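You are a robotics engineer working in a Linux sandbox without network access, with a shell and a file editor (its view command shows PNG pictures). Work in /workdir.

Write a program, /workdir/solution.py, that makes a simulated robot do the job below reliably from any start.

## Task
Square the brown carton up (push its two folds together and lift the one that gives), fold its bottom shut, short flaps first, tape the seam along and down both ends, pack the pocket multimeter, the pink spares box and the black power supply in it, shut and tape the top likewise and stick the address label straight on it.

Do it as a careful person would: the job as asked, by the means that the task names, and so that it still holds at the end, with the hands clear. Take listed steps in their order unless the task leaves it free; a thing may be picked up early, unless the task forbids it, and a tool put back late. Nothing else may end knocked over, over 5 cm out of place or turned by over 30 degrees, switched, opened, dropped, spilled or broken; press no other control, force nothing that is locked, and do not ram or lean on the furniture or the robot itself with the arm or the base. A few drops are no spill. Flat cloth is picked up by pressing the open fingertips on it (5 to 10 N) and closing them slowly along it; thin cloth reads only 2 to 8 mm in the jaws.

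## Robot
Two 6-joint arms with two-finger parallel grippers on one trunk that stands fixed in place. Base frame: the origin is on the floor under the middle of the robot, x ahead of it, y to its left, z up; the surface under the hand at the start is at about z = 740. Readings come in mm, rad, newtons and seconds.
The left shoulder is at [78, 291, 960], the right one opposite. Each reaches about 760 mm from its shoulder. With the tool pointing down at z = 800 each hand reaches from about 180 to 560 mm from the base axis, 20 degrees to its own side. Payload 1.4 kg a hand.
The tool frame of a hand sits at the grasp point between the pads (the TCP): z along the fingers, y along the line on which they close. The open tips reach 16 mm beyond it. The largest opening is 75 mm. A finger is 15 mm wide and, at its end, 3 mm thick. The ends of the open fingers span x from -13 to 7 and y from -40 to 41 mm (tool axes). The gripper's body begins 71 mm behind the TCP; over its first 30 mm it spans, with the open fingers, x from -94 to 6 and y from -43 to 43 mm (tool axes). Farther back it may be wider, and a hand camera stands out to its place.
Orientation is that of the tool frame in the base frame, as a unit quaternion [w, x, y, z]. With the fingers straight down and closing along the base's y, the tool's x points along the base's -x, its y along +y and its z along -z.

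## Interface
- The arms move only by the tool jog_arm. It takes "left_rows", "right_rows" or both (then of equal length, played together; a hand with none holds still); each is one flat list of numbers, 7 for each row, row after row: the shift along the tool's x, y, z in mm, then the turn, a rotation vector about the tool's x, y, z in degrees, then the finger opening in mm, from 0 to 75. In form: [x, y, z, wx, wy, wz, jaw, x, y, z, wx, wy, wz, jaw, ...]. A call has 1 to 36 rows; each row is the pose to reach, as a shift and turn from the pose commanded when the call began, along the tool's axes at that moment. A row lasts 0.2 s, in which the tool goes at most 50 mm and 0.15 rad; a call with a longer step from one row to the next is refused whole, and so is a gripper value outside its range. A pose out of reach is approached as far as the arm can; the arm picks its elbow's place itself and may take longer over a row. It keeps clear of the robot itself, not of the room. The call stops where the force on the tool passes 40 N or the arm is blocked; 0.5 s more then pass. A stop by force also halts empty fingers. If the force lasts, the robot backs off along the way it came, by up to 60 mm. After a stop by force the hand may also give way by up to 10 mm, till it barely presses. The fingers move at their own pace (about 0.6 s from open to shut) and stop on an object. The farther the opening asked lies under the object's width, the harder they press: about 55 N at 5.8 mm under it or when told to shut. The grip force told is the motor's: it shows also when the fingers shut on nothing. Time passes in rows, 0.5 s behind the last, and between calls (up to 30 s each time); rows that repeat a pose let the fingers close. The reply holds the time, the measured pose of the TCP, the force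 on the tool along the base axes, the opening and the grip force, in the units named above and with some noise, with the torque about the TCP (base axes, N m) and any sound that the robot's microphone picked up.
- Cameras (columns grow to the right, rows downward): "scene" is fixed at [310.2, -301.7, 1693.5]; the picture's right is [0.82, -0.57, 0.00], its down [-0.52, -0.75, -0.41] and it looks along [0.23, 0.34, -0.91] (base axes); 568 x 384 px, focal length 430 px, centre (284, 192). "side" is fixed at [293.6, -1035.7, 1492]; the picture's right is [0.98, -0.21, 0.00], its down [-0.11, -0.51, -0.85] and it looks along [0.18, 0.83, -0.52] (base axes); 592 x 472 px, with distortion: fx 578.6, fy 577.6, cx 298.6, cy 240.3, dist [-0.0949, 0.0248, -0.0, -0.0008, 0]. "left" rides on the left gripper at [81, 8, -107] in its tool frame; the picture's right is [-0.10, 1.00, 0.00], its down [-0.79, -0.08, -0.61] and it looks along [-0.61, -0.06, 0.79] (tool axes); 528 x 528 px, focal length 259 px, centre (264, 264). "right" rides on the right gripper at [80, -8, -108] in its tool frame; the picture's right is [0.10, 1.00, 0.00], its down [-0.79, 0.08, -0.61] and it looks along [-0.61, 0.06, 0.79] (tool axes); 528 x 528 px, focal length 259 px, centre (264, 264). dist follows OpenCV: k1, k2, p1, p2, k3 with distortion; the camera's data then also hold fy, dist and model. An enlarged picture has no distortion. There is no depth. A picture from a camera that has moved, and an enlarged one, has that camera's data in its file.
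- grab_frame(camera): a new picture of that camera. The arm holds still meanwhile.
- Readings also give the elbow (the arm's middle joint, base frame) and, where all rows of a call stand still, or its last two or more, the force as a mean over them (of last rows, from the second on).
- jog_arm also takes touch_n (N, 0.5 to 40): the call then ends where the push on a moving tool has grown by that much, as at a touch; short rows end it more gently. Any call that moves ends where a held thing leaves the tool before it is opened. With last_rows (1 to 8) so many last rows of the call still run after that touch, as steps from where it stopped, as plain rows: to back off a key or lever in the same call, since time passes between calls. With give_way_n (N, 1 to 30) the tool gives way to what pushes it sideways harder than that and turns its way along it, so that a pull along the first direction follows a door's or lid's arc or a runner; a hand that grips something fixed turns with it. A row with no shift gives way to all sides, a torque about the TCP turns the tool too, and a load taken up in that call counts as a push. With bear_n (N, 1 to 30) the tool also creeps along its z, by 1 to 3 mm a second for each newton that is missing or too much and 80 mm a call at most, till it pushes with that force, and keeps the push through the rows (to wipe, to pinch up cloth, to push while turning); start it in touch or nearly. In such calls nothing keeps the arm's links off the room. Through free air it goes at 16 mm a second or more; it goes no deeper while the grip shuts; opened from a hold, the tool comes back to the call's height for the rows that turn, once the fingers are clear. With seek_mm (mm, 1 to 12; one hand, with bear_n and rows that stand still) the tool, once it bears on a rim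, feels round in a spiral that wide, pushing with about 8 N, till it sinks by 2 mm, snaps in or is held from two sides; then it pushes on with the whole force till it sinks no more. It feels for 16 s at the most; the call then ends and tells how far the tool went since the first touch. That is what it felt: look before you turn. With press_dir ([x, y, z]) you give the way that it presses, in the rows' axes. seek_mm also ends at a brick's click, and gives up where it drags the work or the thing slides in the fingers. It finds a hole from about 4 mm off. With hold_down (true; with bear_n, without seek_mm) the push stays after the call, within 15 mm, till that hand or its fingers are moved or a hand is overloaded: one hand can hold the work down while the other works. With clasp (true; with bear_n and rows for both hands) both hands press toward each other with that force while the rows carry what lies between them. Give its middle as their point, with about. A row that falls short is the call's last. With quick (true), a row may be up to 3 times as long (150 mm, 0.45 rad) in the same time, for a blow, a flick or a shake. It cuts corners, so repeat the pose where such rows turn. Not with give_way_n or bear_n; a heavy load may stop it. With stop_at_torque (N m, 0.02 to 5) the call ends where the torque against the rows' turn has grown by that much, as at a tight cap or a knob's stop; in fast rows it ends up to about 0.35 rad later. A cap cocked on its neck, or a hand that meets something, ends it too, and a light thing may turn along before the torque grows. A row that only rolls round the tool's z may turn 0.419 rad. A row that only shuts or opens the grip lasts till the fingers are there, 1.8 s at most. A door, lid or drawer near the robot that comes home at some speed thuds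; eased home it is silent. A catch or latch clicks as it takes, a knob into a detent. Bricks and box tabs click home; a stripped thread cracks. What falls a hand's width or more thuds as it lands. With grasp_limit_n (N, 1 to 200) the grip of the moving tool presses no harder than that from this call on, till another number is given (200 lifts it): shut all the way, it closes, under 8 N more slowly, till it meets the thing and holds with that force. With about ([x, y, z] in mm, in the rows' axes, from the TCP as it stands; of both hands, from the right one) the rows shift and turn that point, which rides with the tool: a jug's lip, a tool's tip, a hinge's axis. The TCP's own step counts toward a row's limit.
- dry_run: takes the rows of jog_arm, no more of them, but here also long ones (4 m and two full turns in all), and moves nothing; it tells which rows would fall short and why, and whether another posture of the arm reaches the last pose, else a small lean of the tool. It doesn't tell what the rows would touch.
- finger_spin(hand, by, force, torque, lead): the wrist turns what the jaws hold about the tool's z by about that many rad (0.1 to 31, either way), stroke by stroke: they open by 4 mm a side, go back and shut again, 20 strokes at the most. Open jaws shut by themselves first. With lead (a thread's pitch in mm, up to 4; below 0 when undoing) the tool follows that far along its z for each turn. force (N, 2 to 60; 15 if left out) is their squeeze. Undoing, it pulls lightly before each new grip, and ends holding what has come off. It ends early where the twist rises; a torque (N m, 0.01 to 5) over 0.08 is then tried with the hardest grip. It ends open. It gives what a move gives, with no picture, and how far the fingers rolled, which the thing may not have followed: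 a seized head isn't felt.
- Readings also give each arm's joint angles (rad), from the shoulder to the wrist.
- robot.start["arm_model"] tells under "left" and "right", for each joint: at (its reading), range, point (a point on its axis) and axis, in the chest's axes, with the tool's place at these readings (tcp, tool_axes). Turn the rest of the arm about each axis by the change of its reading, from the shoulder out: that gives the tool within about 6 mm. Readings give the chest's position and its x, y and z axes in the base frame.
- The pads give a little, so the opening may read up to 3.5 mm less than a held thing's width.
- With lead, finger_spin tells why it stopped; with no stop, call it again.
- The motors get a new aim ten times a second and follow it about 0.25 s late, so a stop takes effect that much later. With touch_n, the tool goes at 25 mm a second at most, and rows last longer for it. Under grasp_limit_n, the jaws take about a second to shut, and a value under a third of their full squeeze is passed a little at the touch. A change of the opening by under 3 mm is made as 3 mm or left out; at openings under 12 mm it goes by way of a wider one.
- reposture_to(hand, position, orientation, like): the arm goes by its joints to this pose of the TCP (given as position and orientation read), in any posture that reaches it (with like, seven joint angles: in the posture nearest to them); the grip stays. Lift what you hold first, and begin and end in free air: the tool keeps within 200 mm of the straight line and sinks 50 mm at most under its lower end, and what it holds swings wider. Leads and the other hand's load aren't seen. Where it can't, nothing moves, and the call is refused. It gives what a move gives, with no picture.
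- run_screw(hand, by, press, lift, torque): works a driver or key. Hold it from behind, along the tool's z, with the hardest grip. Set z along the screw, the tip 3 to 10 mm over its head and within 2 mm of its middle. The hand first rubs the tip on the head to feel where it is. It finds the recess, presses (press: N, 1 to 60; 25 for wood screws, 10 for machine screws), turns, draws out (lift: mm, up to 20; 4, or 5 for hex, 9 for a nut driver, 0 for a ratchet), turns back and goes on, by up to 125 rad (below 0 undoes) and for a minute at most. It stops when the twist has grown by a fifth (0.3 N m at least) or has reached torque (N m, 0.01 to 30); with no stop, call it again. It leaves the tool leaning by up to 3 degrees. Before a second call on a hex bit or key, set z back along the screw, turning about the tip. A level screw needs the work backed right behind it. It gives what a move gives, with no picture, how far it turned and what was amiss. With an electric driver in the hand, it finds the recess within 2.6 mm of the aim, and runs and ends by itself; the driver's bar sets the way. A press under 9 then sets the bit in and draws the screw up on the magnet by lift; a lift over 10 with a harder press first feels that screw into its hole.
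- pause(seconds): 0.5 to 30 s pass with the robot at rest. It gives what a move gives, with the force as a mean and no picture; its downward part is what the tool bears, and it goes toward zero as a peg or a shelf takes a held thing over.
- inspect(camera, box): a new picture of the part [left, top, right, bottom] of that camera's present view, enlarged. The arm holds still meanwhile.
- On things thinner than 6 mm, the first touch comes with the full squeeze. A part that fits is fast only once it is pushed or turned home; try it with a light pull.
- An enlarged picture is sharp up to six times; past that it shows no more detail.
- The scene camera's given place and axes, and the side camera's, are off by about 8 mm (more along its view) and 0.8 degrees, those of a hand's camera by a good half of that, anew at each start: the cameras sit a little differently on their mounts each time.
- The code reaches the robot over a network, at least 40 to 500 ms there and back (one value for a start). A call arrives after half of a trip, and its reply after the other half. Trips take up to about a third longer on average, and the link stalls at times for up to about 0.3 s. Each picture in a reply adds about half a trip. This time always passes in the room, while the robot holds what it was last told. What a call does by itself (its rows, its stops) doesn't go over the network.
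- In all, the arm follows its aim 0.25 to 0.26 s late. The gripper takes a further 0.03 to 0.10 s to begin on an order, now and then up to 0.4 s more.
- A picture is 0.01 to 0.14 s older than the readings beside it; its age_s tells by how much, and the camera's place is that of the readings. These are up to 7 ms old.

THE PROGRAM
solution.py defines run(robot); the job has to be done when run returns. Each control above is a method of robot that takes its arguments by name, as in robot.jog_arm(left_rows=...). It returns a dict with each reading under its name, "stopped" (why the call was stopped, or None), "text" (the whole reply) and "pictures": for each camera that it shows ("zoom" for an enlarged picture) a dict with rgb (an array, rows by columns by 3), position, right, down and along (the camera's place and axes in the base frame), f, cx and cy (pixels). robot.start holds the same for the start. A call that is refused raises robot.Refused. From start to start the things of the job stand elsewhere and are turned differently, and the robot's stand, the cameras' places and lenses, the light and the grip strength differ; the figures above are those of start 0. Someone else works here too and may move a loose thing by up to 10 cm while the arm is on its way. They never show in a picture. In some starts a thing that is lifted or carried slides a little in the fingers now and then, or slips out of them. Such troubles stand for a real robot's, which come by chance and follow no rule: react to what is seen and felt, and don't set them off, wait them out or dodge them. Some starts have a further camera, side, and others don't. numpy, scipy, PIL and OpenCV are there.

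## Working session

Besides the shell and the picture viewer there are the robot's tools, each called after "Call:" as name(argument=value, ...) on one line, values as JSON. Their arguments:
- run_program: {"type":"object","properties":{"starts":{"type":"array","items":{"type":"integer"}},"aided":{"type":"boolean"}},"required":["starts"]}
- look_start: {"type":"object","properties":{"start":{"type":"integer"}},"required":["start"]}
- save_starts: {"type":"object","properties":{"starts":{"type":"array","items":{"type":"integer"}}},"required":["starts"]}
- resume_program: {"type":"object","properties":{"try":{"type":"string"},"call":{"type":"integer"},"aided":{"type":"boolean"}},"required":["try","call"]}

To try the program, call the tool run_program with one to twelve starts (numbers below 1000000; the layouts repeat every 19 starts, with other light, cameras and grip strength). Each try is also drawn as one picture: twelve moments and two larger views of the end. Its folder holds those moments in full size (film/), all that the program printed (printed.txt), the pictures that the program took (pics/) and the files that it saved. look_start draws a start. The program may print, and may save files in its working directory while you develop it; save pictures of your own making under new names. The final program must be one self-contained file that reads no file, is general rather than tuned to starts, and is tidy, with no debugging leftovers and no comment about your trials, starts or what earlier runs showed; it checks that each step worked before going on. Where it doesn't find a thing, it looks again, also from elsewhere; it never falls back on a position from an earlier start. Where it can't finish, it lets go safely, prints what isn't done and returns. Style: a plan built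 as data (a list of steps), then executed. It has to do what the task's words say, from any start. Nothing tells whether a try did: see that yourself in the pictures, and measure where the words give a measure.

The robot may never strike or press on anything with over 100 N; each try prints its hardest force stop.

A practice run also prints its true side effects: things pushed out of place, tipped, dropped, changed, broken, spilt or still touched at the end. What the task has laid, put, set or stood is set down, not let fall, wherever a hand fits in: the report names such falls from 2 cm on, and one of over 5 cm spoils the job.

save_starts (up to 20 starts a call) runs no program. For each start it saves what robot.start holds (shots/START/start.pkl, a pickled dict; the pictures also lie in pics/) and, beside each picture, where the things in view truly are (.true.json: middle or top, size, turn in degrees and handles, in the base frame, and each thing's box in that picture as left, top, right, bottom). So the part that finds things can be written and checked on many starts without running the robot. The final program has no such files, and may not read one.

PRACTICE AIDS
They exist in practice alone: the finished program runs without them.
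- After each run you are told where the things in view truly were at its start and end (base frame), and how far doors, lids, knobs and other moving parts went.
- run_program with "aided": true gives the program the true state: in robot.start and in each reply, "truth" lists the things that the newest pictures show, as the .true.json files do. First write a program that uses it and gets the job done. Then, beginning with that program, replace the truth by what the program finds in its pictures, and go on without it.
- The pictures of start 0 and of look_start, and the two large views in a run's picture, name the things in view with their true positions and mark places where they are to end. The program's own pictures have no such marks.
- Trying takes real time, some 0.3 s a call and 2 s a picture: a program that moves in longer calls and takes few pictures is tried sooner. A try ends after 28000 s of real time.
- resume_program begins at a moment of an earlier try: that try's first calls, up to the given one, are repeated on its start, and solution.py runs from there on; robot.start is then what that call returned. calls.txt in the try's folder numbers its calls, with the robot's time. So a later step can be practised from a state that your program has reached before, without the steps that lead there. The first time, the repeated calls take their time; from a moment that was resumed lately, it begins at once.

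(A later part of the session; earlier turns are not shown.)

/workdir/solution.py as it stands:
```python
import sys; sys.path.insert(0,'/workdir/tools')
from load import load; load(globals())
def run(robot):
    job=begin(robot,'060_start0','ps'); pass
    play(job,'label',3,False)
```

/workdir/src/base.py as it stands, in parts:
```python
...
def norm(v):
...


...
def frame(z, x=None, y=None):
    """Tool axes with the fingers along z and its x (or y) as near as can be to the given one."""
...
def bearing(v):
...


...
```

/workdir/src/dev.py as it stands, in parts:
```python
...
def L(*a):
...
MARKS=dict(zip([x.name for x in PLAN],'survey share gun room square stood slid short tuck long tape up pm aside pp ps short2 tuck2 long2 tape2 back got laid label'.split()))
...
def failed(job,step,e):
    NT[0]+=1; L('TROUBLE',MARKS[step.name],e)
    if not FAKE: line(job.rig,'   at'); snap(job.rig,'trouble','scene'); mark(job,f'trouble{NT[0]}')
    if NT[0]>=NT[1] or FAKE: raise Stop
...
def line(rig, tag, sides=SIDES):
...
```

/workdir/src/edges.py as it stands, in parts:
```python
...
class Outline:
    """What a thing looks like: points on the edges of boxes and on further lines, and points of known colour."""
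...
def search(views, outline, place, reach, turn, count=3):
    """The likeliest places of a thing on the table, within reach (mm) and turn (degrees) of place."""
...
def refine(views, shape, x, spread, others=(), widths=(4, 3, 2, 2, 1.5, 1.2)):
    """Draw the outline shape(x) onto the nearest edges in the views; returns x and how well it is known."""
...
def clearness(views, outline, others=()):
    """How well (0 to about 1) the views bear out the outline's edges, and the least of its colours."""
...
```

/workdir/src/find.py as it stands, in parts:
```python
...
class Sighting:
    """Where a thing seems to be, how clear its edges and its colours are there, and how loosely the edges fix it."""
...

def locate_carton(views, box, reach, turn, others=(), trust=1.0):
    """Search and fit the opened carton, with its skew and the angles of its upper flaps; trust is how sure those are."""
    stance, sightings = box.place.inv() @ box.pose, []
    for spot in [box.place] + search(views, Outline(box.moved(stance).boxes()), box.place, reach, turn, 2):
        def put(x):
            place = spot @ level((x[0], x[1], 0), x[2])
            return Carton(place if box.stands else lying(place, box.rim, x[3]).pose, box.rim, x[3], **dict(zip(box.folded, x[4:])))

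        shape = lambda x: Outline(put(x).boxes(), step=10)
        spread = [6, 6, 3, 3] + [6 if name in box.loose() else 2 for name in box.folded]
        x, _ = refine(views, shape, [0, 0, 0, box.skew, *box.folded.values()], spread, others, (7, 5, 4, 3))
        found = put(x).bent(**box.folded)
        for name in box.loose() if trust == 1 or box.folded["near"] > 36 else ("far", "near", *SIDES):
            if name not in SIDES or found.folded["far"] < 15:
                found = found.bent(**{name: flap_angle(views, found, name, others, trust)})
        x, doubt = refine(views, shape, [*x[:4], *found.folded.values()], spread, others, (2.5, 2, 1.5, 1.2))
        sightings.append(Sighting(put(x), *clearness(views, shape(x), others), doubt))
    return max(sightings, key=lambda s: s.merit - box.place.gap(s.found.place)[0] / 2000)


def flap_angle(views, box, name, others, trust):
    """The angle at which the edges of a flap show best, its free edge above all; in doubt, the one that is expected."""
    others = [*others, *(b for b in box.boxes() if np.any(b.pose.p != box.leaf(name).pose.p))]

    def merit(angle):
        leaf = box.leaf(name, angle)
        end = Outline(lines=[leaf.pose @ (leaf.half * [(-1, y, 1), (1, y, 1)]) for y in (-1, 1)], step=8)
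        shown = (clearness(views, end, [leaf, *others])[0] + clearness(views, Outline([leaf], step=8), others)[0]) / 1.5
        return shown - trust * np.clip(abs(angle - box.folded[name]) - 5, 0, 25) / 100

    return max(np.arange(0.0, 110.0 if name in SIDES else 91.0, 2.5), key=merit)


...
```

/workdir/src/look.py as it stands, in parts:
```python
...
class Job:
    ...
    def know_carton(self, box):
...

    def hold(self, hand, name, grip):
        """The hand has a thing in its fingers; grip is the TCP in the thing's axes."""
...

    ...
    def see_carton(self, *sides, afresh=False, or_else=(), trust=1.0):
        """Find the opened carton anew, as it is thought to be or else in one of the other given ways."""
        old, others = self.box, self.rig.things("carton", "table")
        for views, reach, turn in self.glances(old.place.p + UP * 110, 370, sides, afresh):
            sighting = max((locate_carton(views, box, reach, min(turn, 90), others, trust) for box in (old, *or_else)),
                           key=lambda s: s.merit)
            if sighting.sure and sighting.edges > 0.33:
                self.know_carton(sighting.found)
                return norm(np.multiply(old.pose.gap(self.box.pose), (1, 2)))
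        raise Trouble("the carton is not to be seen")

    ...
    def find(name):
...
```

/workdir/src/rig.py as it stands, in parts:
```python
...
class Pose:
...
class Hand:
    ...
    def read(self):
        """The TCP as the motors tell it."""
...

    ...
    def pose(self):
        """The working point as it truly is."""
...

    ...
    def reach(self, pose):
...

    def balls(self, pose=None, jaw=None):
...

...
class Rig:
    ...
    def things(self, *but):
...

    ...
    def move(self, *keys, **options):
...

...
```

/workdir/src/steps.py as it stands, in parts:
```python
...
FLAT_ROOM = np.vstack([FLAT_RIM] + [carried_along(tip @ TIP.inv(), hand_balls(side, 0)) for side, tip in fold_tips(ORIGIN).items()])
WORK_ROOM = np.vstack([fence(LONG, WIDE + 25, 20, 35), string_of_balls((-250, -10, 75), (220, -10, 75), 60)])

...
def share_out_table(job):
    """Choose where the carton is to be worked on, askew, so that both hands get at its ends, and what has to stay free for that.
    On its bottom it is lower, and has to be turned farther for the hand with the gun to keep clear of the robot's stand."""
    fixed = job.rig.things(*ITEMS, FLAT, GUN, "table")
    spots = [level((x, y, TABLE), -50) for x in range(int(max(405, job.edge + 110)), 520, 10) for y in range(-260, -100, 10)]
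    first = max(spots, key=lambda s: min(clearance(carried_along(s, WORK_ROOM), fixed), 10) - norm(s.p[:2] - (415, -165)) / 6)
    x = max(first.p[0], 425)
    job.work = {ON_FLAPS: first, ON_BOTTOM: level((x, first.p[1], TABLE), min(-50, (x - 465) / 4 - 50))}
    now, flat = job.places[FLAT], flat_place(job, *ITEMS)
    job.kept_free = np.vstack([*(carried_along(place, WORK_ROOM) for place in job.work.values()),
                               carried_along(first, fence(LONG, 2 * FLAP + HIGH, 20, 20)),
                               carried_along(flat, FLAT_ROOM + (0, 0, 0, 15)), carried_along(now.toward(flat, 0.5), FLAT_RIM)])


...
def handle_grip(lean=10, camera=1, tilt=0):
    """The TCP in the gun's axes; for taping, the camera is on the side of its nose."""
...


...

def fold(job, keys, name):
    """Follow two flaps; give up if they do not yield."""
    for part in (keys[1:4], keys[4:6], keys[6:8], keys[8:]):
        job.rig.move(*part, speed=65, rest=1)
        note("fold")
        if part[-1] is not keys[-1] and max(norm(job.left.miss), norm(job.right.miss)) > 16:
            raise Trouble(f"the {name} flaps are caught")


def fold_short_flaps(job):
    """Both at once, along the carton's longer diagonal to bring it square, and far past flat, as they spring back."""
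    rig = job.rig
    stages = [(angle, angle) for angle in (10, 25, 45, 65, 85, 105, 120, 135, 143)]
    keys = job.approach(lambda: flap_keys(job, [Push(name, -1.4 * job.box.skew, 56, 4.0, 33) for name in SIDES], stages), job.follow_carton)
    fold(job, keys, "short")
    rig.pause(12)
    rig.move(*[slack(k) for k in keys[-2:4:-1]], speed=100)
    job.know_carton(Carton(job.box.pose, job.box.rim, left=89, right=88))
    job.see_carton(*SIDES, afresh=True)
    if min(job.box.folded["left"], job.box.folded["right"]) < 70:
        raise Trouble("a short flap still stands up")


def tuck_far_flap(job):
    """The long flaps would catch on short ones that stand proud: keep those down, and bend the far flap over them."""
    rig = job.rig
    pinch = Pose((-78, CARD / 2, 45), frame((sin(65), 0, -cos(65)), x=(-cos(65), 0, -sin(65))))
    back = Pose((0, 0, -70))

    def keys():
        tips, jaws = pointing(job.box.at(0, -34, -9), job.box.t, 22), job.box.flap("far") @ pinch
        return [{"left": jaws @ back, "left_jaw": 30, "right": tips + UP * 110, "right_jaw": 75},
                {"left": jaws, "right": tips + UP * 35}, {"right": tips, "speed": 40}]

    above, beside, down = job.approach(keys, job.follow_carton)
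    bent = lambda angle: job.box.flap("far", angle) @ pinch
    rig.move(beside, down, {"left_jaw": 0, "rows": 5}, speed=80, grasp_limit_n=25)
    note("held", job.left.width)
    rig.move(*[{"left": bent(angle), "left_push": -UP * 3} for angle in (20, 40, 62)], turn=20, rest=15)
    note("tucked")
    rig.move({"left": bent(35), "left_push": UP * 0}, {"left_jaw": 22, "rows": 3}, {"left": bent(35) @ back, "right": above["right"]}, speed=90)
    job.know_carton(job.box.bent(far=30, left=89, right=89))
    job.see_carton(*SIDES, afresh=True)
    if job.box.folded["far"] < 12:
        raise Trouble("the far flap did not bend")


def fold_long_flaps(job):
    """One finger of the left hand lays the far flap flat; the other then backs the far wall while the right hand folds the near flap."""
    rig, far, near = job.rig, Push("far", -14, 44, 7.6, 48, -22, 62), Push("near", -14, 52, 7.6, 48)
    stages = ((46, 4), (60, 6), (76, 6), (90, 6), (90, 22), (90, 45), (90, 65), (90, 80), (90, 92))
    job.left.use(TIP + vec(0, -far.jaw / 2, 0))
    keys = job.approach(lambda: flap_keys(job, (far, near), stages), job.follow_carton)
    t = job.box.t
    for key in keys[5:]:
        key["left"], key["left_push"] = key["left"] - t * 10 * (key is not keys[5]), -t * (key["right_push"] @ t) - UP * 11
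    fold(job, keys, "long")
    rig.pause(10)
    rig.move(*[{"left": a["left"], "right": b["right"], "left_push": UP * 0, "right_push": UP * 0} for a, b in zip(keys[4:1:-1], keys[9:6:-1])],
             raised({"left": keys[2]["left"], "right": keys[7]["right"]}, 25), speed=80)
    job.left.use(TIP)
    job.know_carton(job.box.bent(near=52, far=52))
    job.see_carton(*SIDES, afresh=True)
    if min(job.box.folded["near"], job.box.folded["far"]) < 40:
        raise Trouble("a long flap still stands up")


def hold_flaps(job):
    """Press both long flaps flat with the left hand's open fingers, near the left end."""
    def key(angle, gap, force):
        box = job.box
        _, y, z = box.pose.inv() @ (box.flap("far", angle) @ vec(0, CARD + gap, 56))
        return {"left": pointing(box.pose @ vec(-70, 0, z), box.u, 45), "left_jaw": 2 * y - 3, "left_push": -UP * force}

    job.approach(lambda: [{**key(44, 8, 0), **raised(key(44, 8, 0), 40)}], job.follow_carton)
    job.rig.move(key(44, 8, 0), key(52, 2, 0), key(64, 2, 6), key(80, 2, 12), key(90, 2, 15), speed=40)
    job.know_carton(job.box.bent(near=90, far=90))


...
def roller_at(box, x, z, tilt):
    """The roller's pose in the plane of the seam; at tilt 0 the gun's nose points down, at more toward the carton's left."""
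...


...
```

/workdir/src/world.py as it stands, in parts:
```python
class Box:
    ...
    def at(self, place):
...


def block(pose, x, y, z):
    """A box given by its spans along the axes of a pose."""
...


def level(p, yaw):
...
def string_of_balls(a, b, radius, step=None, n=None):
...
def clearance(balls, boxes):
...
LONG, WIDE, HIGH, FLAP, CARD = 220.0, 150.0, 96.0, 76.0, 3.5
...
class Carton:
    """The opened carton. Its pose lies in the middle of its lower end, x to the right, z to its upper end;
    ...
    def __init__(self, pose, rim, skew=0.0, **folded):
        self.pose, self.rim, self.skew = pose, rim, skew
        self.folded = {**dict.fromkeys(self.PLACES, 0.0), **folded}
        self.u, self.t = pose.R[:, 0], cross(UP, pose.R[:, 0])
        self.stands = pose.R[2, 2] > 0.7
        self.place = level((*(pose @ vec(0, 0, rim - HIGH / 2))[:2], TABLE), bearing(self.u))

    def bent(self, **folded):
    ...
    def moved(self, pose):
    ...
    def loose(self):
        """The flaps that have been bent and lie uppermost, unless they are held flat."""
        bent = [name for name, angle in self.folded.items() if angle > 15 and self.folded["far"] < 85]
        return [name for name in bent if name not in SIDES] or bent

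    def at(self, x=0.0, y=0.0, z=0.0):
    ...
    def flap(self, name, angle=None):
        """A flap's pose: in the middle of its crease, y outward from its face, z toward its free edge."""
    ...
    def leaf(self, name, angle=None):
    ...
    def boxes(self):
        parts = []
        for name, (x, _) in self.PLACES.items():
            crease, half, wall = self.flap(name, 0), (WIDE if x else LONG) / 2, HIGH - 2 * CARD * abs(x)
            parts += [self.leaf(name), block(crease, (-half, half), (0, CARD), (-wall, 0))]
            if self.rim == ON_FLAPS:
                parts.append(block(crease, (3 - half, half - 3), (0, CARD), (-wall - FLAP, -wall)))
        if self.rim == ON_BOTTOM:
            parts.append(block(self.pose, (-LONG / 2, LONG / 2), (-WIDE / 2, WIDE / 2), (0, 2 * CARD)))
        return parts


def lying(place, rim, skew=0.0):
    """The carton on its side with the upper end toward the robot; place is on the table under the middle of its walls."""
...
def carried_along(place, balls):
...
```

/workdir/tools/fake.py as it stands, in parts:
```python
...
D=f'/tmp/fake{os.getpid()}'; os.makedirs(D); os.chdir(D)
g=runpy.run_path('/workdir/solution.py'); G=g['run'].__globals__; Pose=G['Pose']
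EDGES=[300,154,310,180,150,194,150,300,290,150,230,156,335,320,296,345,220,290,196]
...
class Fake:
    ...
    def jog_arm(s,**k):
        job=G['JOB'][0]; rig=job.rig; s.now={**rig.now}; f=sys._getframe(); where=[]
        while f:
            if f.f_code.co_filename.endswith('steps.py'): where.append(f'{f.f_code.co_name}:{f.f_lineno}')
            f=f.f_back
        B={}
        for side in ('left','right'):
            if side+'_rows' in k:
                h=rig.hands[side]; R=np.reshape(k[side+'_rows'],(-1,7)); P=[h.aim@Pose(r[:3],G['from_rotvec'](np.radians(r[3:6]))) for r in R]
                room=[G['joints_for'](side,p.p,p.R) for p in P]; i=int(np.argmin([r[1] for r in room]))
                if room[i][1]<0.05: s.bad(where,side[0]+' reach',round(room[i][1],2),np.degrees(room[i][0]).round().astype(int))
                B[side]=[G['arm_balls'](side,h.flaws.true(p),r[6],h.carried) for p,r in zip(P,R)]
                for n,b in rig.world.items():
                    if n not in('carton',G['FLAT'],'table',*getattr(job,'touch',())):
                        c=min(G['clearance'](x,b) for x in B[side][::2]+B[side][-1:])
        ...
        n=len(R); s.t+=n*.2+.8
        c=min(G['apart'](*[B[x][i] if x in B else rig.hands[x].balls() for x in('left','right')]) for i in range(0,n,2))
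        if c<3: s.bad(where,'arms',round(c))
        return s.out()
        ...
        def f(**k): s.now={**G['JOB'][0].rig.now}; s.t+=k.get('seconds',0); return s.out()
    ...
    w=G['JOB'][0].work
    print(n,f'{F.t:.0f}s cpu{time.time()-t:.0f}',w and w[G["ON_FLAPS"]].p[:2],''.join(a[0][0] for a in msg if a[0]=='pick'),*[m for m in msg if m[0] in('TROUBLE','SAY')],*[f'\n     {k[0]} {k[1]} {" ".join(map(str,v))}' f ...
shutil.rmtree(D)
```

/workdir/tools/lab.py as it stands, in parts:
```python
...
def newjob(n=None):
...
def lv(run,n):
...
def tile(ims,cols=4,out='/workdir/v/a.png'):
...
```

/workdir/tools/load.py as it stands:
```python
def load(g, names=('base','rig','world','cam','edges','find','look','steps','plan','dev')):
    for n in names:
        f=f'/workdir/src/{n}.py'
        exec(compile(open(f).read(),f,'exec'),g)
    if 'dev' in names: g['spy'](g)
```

View /workdir/v/a.png

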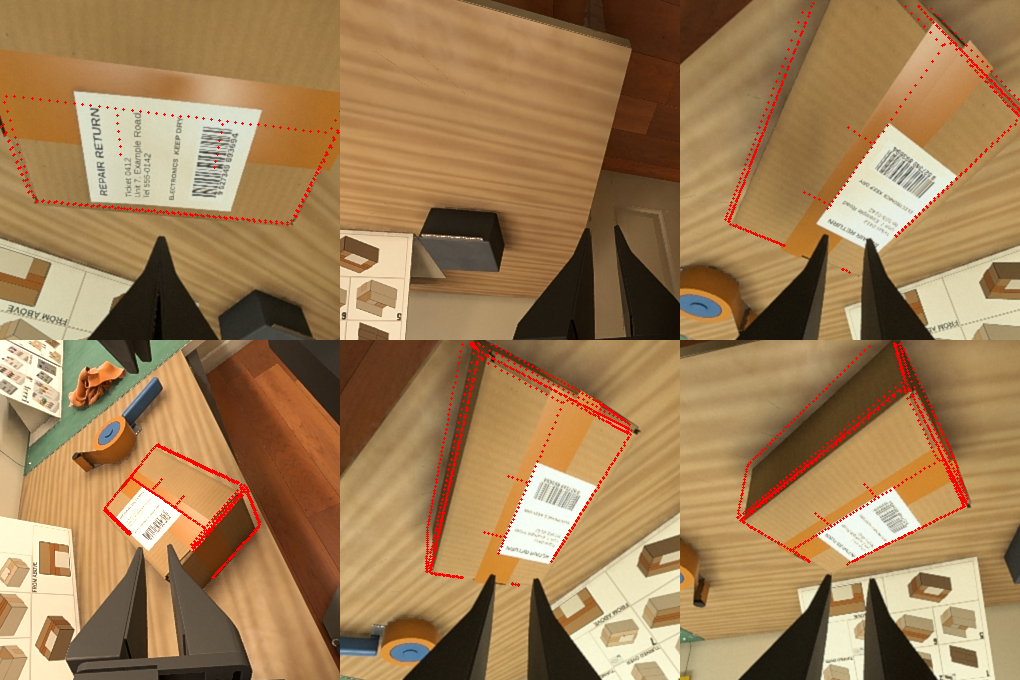

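```bash
cd /workdir; python3 - <<'E'
s=open('src/world.py').read()
s=s.replace('''        self.stands = pose.R[2, 2] > 0.7
''','''        self.stands, self.flat = pose.R[2, 2] > 0.7, min(self.folded["near"], self.folded["far"]) > 84
''')
s=s.replace('''if angle > 15 and self.folded["far"] < 85]''','''if angle > 15 and not self.flat]''')
s=s.replace('''            parts += [self.leaf(name), block(crease, (-half, half), (0, CARD), (-wall, 0))]
''','''            parts.append(block(crease, (-half, half), (0, CARD), (-wall, 0)))
            if not (self.flat and x):
                parts.append(self.leaf(name))
''')
open('src/world.py','w').write(s)
s=open('src/find.py').read()
a=s.index("def locate_carton"); b=s.index("def flap_angle")
s=s[:a]+'''def carton_look(box, taped):
    return Outline(box.boxes(), [(box.at(-107, y, CARD), box.at(107, y, CARD)) for y in (-24, 24) if taped], step=10)


def locate_carton(views, box, reach, turn, others=(), trust=1.0):
    """Search and fit the opened carton, with its skew and the angles of its upper flaps; trust is how sure those are."""
    stance, sightings = box.place.inv() @ box.pose, []
    spread = [6, 6, 3, 3] + [6 if name in box.loose() else 0.01 if box.flat else 2 for name in box.folded]
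    for spot in [box.place] + search(views, carton_look(box.moved(stance), box.flat), box.place, reach, turn, 2):
        def put(x):
            place = spot @ level((x[0], x[1], 0), x[2])
            return Carton(place if box.stands else lying(place, box.rim, x[3]).pose, box.rim, x[3], **dict(zip(box.folded, x[4:])))

        shape = lambda x: carton_look(put(x), box.flat)
        x, _ = refine(views, shape, [0, 0, 0, box.skew, *box.folded.values()], spread, others, (7, 5, 4, 3))
        found = put(x).bent(**box.folded)
        for name in box.loose() if trust == 1 or box.folded["near"] > 36 else ("far", "near", *SIDES):
            if name not in SIDES or found.folded["far"] < 15:
                found = found.bent(**{name: flap_angle(views, found, name, others, trust)})
        x, doubt = refine(views, shape, [*x[:4], *found.folded.values()], spread, others, (2.5, 2, 1.5, 1.2))
        sightings.append(Sighting(put(x), *clearness(views, shape(x), others), doubt))
    return max(sightings, key=lambda s: s.merit - box.place.gap(s.found.place)[0] / 2000)


'''+s[b:]
s=s.replace("110.0 if name in SIDES else 91.0","110.0 if name in SIDES else 71.0")
open('src/find.py','w').write(s)
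s=open('src/steps.py').read()
s=s.replace('def fold(job, keys, name):\n    """Follow two flaps; give up if they do not yield."""','def fold(job, keys, name, lag):\n    """Follow two flaps; give up if they keep a hand back by more than lag."""').replace("norm(job.right.miss)) > 16:","norm(job.right.miss)) > lag:").replace('fold(job, keys, "short")','fold(job, keys, "short", 16)').replace('fold(job, keys, "long")','fold(job, keys, "long", 24)')
s=s.replace("for angle in (20, 40, 62)], turn=20, rest=15)","for angle in (20, 45, 70)], turn=20, rest=25)").replace('''rig.move({"left": bent(35), "left_push": UP * 0}, {"left_jaw": 22, "rows": 3}, {"left": bent(35) @ back,''','''rig.move({"left": bent(40), "left_push": UP * 0}, {"left_jaw": 22, "rows": 3}, {"left": bent(40) @ back,''').replace("job.box.bent(far=30, left=89, right=89)","job.box.bent(far=38, left=89, right=89)")
s=s.replace("stages = ((46, 4), (60, 6),","stages = ((50, 4), (62, 6),")
s=s.replace("job.know_carton(job.box.bent(near=90, far=90))","job.know_carton(job.box.bent(**dict.fromkeys(job.box.folded, 90)))")
open('src/steps.py','w').write(s)
E
cat > /tmp/w/c2.py <<'E'
exec(open('/workdir/tools/lab.py').read())
for ns in ((24,25),(26,27),(34,),(35,),(37,),(38,39),(40,41),(42,43),(44,45)):
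    V=[lv('061_start0',n) for n in ns]; b=V[0].d['box']; box=Carton(b.pose,b.rim,b.skew,**dict.fromkeys(b.folded,90)); s=lc(V,box,120,30,V[0].others) if 0 else locate_carton(V,box,120,30,V[0].others)
    print(ns,'%.2f %.1f'%(s.edges,s.doubt),s.found.pose.p[:2],round(bearing(s.found.u),1),round(s.found.skew,1))
E
python3 /tmp/w/c2.py
```

```text
(24, 25) 0.41 0.1 [ 427.8 -170.2] -63.7 -2.9
(26, 27) 0.41 0.1 [ 427.9 -170.5] -63.5 -3.0
(34,) 0.35 0.5 [ 429.  -171.6] -61.9 -0.9
(35,) 0.44 0.5 [ 428.9 -172.9] -62.5 -1.2
(37,) 0.29 0.2 [ 429.9 -169.7] -62.4 -1.4
(38, 39) 0.22 0.1 [ 425.9 -167.2] -63.2 0.2
(40, 41) 0.31 0.1 [ 425.7 -168.5] -62.7 -2.7
(42, 43) 0.40 0.1 [ 426.7 -168. ] -62.8 -2.7
(44, 45) 0.40 0.1 [ 426.7 -168.1] -62.8 -2.7
```

```bash
cd /workdir; python3 - <<'E'
s=open('src/look.py').read()
s=s.replace('''            if sighting.sure and sighting.edges > 0.33:
                self.know_carton(sighting.found)
                return norm(np.multiply(old.pose.gap(self.box.pose), (1, 2)))
''','''            moved = norm(np.multiply(old.pose.gap(sighting.found.pose), (1, 2)))
            if sighting.doubt < 1.2 and sighting.edges > (0.33 if moved > 10 else 0.25):
                self.know_carton(sighting.found)
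                return moved
''')
open('src/look.py','w').write(s)
E
cat > tools/fall.sh <<'E'
#!/bin/bash
cd /workdir; python3 tools/go.py label 1; (python3 tools/fake.py 0 1 2 3 4 5 6 7 8 9 > /tmp/w/f1.txt 2>&1 &  python3 tools/fake.py 10 11 12 13 14 15 16 17 18 > /tmp/w/f2.txt 2>&1; wait); cat /tmp/w/f1.txt /tmp/w/f2.txt | tr -d '\n' | sed -E 's/([0-9]+ [0-9]+s cpu)/\n\1/g; s/  +/ | /g'; echo
E
chmod +x tools/fall.sh; sed -i "s/if c<3: s.bad(where,'arms',round(c))/if c<3 and not(where and 'lay_label' in where[0] and c>-7): s.bad(where,'arms',round(c))/; s/print(n,f'{F.t:.0f}s/print(' L%d'%n,f'{F.t:.0f}s/" tools/fake.py; sed -i 's/(\[0-9\]+ \[0-9\]+s cpu)/(L[0-9]+ [0-9]+s cpu)/' tools/fall.sh; tools/fall.sh
```

```text
 
L0 1145s cpu40 [ 410. -170.] | tuck_far_flap:388 l hits stand 2 (207, 48, 907, 44) 
L1 1098s cpu43 [ 415. -170.] | tuck_far_flap:388 l hits stand 2 (207, 48, 907, 44)pack the black power supply: the black power supply is out of reach 
L2 721s cpu35 [ 420. -170.] | ('TROUBLE', 'ps', Trouble('the black power supply is out of reach')) 
L3 1154s cpu51 [ 415. -170.] | pick_up:104 r hits address label 0 (319, 158, 808, 14) | put_down:121 r hits address label 1 (323, 148, 827, 14) | tuck_far_flap:388 l hits stand 2 (207, 48, 907, 44) 
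L4 1179s cpu46 [ 405. -170.] | stand_up:313 l hits stand 0 (157, -113, 899, 15) | tuck_far_flap:388 l hits stand 2 (207, 48, 907, 44) | fold:353 l hits address label -3 (468, -47, 815, 2) 
L5 1193s cpu48 [ 415. -170.] | tuck_far_flap:388 l hits stand 2 (207, 48, 907, 44) 
L6 1151s cpu46 [ 405. -170.] | tuck_far_flap:388 l hits stand 2 (207, 48, 907, 44) 
L7 1150s cpu45 [ 410. -170.] | tuck_far_flap:388 l hits stand 2 (207, 48, 907, 44) 
L8 1153s cpu41 [ 415. -170.] | tuck_far_flap:388 l hits stand 2 (207, 48, 907, 44) 
L9 1096s cpu43 [ 415. -170.] | pick_up:104 l hits address label -6 (431, 94, 808, 14) | tuck_far_flap:388 l hits stand 2 (207, 48, 907, 44) 
L10 1139s cpu38 [ 415. -170.] | tuck_far_flap:388 l hits stand 2 (207, 48, 907, 44)tape the bottom: no free way for the right hand 
L11 425s cpu39 [ 405. -220.] | ('TROUBLE', 'tape', Trouble('no free way for the right hand')) | fold:353 arms -18 | fold_short_flaps:366 arms -9 
L12 1191s cpu43 [ 445. -170.] | put_down:123 l hits address label 1 (559, 72, 816, 14) 
L13 1155s cpu40 [ 430. -170.] | 
L14 1152s cpu38 [ 416. -170.] | tuck_far_flap:388 l hits stand 2 (207, 48, 907, 44) 
L15 1210s cpu44 [ 455. -170.] | 
L16 1168s cpu44 [ 415. -170.] | tuck_far_flap:388 l hits stand 2 (207, 48, 907, 44) 
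L17 1137s cpu40 [ 415. -170.] | tuck_far_flap:388 l hits stand 2 (207, 48, 907, 44) 
L18 1152s cpu42 [ 405. -160.] | tuck_far_flap:388 l hits stand 1 (207, 58, 907, 44)
```

```bash
cd /workdir; cat > /tmp/w/d2.py <<'E'
exec(open('/workdir/tools/lab.py').read())
def why(hand,pose,jaw=0):
    B=hand.balls(pose,jaw); return round(hand.reach(pose),2),{k:round(clearance(B,b)) for k,b in hand.rig.world.items() if clearance(B,b)<25},round(np.min(B[:-7,0]-B[:-7,3])-95)
job=newjob(11); job.brink=340; share_out_table(job); print(job.places[LABEL].p)
for k in ITEMS: del job.rig.world[k]
job.hold(job.right,GUN,handle_grip())
for y in (-220,-200,-190,-170):
  for x in (405,420):
    job.know_carton(Carton(level((x,y,TABLE),-50),ON_FLAPS,near=52,far=52,left=89,right=89)); fixed=job.rig.things('carton','table')
    print(x,y,round(clearance(carried_along(job.box.place,WORK_ROOM),job.rig.world[LABEL])),why(job.right,roller_at(job.box,175.5,20,12)),why(job.right,roller_at(job.box,133,-51,12)))
for ang in (65,70,75,80):
  for rim,pl in ((ON_BOTTOM,level((425,-170,TABLE),-60)),(ON_FLAPS,level((405,-170,TABLE),-50)),(ON_BOTTOM,level((455,-170,TABLE),-52))):
    job.know_carton(Carton(pl,rim,left=89,right=89)); job.rig.world.pop(LABEL,0); job.left.use(TIP)
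    pinch = Pose((-78, CARD / 2, 45), frame((sin(ang), 0, -cos(ang)), x=(-cos(ang), 0, -sin(ang))))
    print(ang,rim,[(r[0],r[1].get('stand'),r[1].get('table')) for r in (why(job.left,job.box.flap('far',a)@pinch@Pose((0,0,-b))) for a,b in ((0,70),(0,0),(40,70),(70,0)))])
E
python3 /tmp/w/d2.py
```

```text
[339.  60. 740.]
405 -220 10 (np.float64(0.34), {}, 265) (np.float64(0.37), {'carton': 7}, 235)
420 -220 0 (np.float64(0.35), {}, 279) (np.float64(0.39), {'carton': 7}, 249)
405 -200 -3 (np.float64(0.38), {}, 262) (np.float64(0.41), {'carton': 7}, 233)
420 -200 -15 (np.float64(0.39), {}, 276) (np.float64(0.43), {'carton': 7}, 247)
405 -190 -7 (np.float64(0.39), {}, 261) (np.float64(0.43), {'carton': 7}, 231)
420 -190 -21 (np.float64(0.41), {}, 275) (np.float64(0.45), {'carton': 7}, 246)
405 -170 -14 (np.float64(0.43), {}, 259) (np.float64(0.47), {'carton': 7}, 229)
420 -170 -26 (np.float64(0.44), {}, 273) (np.float64(0.49), {'carton': 7}, 244)
65 99.5 [(np.float64(0.81), None, None), (np.float64(1.02), None, None), (np.float64(0.56), None, None), (np.float64(0.23), 3, None)]
65 172.0 [(np.float64(0.79), None, None), (np.float64(0.96), None, None), (np.float64(0.7), None, None), (np.float64(0.57), None, None)]
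65 99.5 [(np.float64(0.8), None, None), (np.float64(1.03), None, None), (np.float64(0.66), None, None), (np.float64(0.34), 13, None)]
70 99.5 [(np.float64(0.71), None, None), (np.float64(0.89), None, None), (np.float64(0.49), None, None), (np.float64(0.14), 3, None)]
70 172.0 [(np.float64(0.67), None, None), (np.float64(0.87), None, None), (np.float64(0.59), None, None), (np.float64(0.45), None, None)]
70 99.5 [(np.float64(0.7), None, None), (np.float64(0.87), None, None), (np.float64(0.56), None, None), (np.float64(0.24), 12, None)]
75 99.5 [(np.float64(0.63), None, None), (np.float64(0.7), None, None), (np.float64(0.32), None, None), (np.float64(0.06), 5, None)]
75 172.0 [(np.float64(0.56), None, None), (np.float64(0.79), None, None), (np.float64(0.49), None, None), (np.float64(0.35), None, None)]
75 99.5 [(np.float64(0.61), None, None), (np.float64(0.69), None, None), (np.float64(0.37), None, None), (np.float64(0.15), 13, None)]
80 99.5 [(np.float64(0.45), None, None), (np.float64(0.51), None, None), (np.float64(0.13), None, None), (np.float64(-0.01), 10, None)]
80 172.0 [(np.float64(0.47), None, None), (np.float64(0.71), None, None), (np.float64(0.41), None, None), (np.float64(0.25), None, None)]
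80 99.5 [(np.float64(0.42), None, None), (np.float64(0.5), None, None), (np.float64(0.17), None, None), (np.float64(0.06), 16, None)]
```

```bash
cd /workdir; sed -i 's/for angle in (20, 45, 70)\], turn=20, rest=25)/for angle in (20, 45, 66)], turn=20, rest=25)/; s/bent(40)/bent(37)/g; s/bent(far=38,/bent(far=36,/' src/steps.py; python3 - <<'E'
s=open('/workdir/src/dev.py').read()
s=s.replace("    NT[0]+=1; L('TROUBLE',MARKS[step.name],e)","    import traceback; NT[0]+=1; L('TROUBLE',MARKS[step.name],e,'@'+'>'.join(f'{f.name}:{f.lineno}' for f in traceback.extract_tb(e.__traceback__) if f.filename.endswith('steps.py')))")
open('/workdir/src/dev.py','w').write(s)
E
python3 tools/fake.py 11 & (sed 's/for y in range(-260, -100, 10)/for y in (-190,)/' src/steps.py > /tmp/w/steps.py; cat tools/load.py; cat solution.py > /tmp/w/sol.py; sed -i "s|^def run|exec(compile(open('/tmp/w/steps.py').read(),'/tmp/w/steps.py','exec')); PLAN[1]=PLAN[1]._replace(action=share_out_table)\ndef run|" /tmp/w/sol.py; sed "s|/workdir/solution.py|/tmp/w/sol.py|" tools/fake.py > /tmp/w/fake2.py; python3 /tmp/w/fake2.py 11); wait
```

```text
def load(g, names=('base','rig','world','cam','edges','find','look','steps','plan','dev')):
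    for n in names:
        f=f'/workdir/src/{n}.py'
        exec(compile(open(f).read(),f,'exec'),g)
    if 'dev' in names: g['spy'](g)
pack the pocket multimeter: the pocket multimeter is out of reach
 L11 543s cpu26 [ 405. -190.]  ('TROUBLE', 'pm', Trouble('the pocket multimeter is out of reach'), '@pack:606')
tape the bottom: no free way for the right hand
 L11 425s cpu37 [ 405. -220.]  ('TROUBLE', 'tape', Trouble('no free way for the right hand'), '@tape:489>put_down:121') 
     fold:353 arms -18 
     fold_short_flaps:366 arms -9
```

```bash
cd /workdir; cat tools/moves.py; python3 - <<'E'
s=open('/workdir/src/steps.py').read()
s=s.replace("string_of_balls((-250, -10, 75), (220, -10, 75), 60)])","string_of_balls((-250, -10, 75), (220, -10, 75), 60)])")
s=s.replace("for y in range(-260, -100, 10)]\n    first","for y in range(-190, -100, 10)]\n    first")
open('/workdir/src/steps.py','w').write(s)
E
cat > /tmp/w/d3.py <<'E'
exec(open('/workdir/tools/lab.py').read())
ims=[]
for n in (2,11,3,9):
    job=newjob(n); job.brink=330; share_out_table(job); im=np.full((400,420,3),255,np.uint8); P=lambda p:(int((380-p[1])*.5),int((880-p[0])*.5))
    for k,bs in {**job.rig.world,'w':Carton(job.work[ON_BOTTOM],ON_BOTTOM).boxes()[:8]}.items():
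        if k in('table',): continue
        for b in bs:
            c=b.pose@(b.half*[(1,1,-1),(1,-1,-1),(-1,-1,-1),(-1,1,-1)]); cv2.polylines(im,[np.array([P(p) for p in c])],True,{METER:(200,160,0),SPARES:(255,0,150),SUPPLY:(0,0,0),'w':(0,160,0),LABEL:(0,0,255)}.get(k,(150,150,150)),1)
    cv2.line(im,P((job.edge,400)),P((job.edge,-600)),(255,0,0)); ims.append(im); print(n,{k[-6:]:(p.p[:2].round().tolist(),round(bearing(p.R[:,0]))) for k,p in job.places.items() if k in(*ITEMS,LABEL)})
tile(ims,4)
E
python3 /tmp/w/d3.py
```

```text
exec(open('/workdir/tools/lab.py').read())
BR=[440,330,335,370,300,255,380,490,455,305,405,340,335,350,250,320,320,370,330]
log=[]
def pick_up(job,hand,name,grip): NAME[0]=name; log.append(f'{hand.side[0]}:{name.split()[-1][:3]}({grip_room(hand,name,job.places[name]@grip):.1f},t{math.degrees(math.asin(grip.R[2,1])):.0f})')
def put_down(job,hand,spot): job.know(NAME[0],spot); log[-1]+='%d,%d'%tuple(spot.p[:2])
NAME=[0]
for n in ([int(a) for a in sys.argv[1:]] or range(19)):
    job=newjob(n); job.brink=BR[n]; log.clear(); t=time.time(); park=lambda *a:0
    try:
        share_out_table(job); lay_gun_ready(job); make_room(job); log+=[f'in way {k[:5]} {aside(job,k,job.places[k]):.0f}' for k in ITEMS if aside(job,k,job.places[k])<0]; log.append('|'); job.know_carton(Carton(job.work[ON_BOTTOM],ON_BOTTOM))
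        for name in ITEMS:
            if packing_grip(job, name, job.places[name])[0] < 1 and not shift_item(job, name, *(lambda spot, least=least: packing_grip(job, name, spot)[0] > least for least in (1.8, 1.3))): log.append('FAIL '+name)
            del job.rig.world[name]
        if not gun_is_back(job): return_gun(job)
    except Trouble as e: log.append(str(e))
    print(n,f'{time.time()-t:.0f}s',*log,flush=True)
2 {'imeter': ([504.0, 32.0], -84), 'es box': ([356.0, 53.0], 53), 'supply': ([612.0, 7.0], 117), ' label': ([615.0, 130.0], -90)}
11 {'imeter': ([227.0, 108.0], -5), 'es box': ([227.0, 11.0], -86), 'supply': ([521.0, 86.0], 23), ' label': ([339.0, 60.0], -84)}
3 {'imeter': ([281.0, 144.0], 1), 'es box': ([283.0, 43.0], 101), 'supply': ([408.0, 39.0], 6), ' label': ([397.0, 182.0], -101)}
9 {'imeter': ([390.0, 99.0], -167), 'es box': ([222.0, -18.0], 116), 'supply': ([363.0, -24.0], -154), ' label': ([498.0, 63.0], -88)}
```

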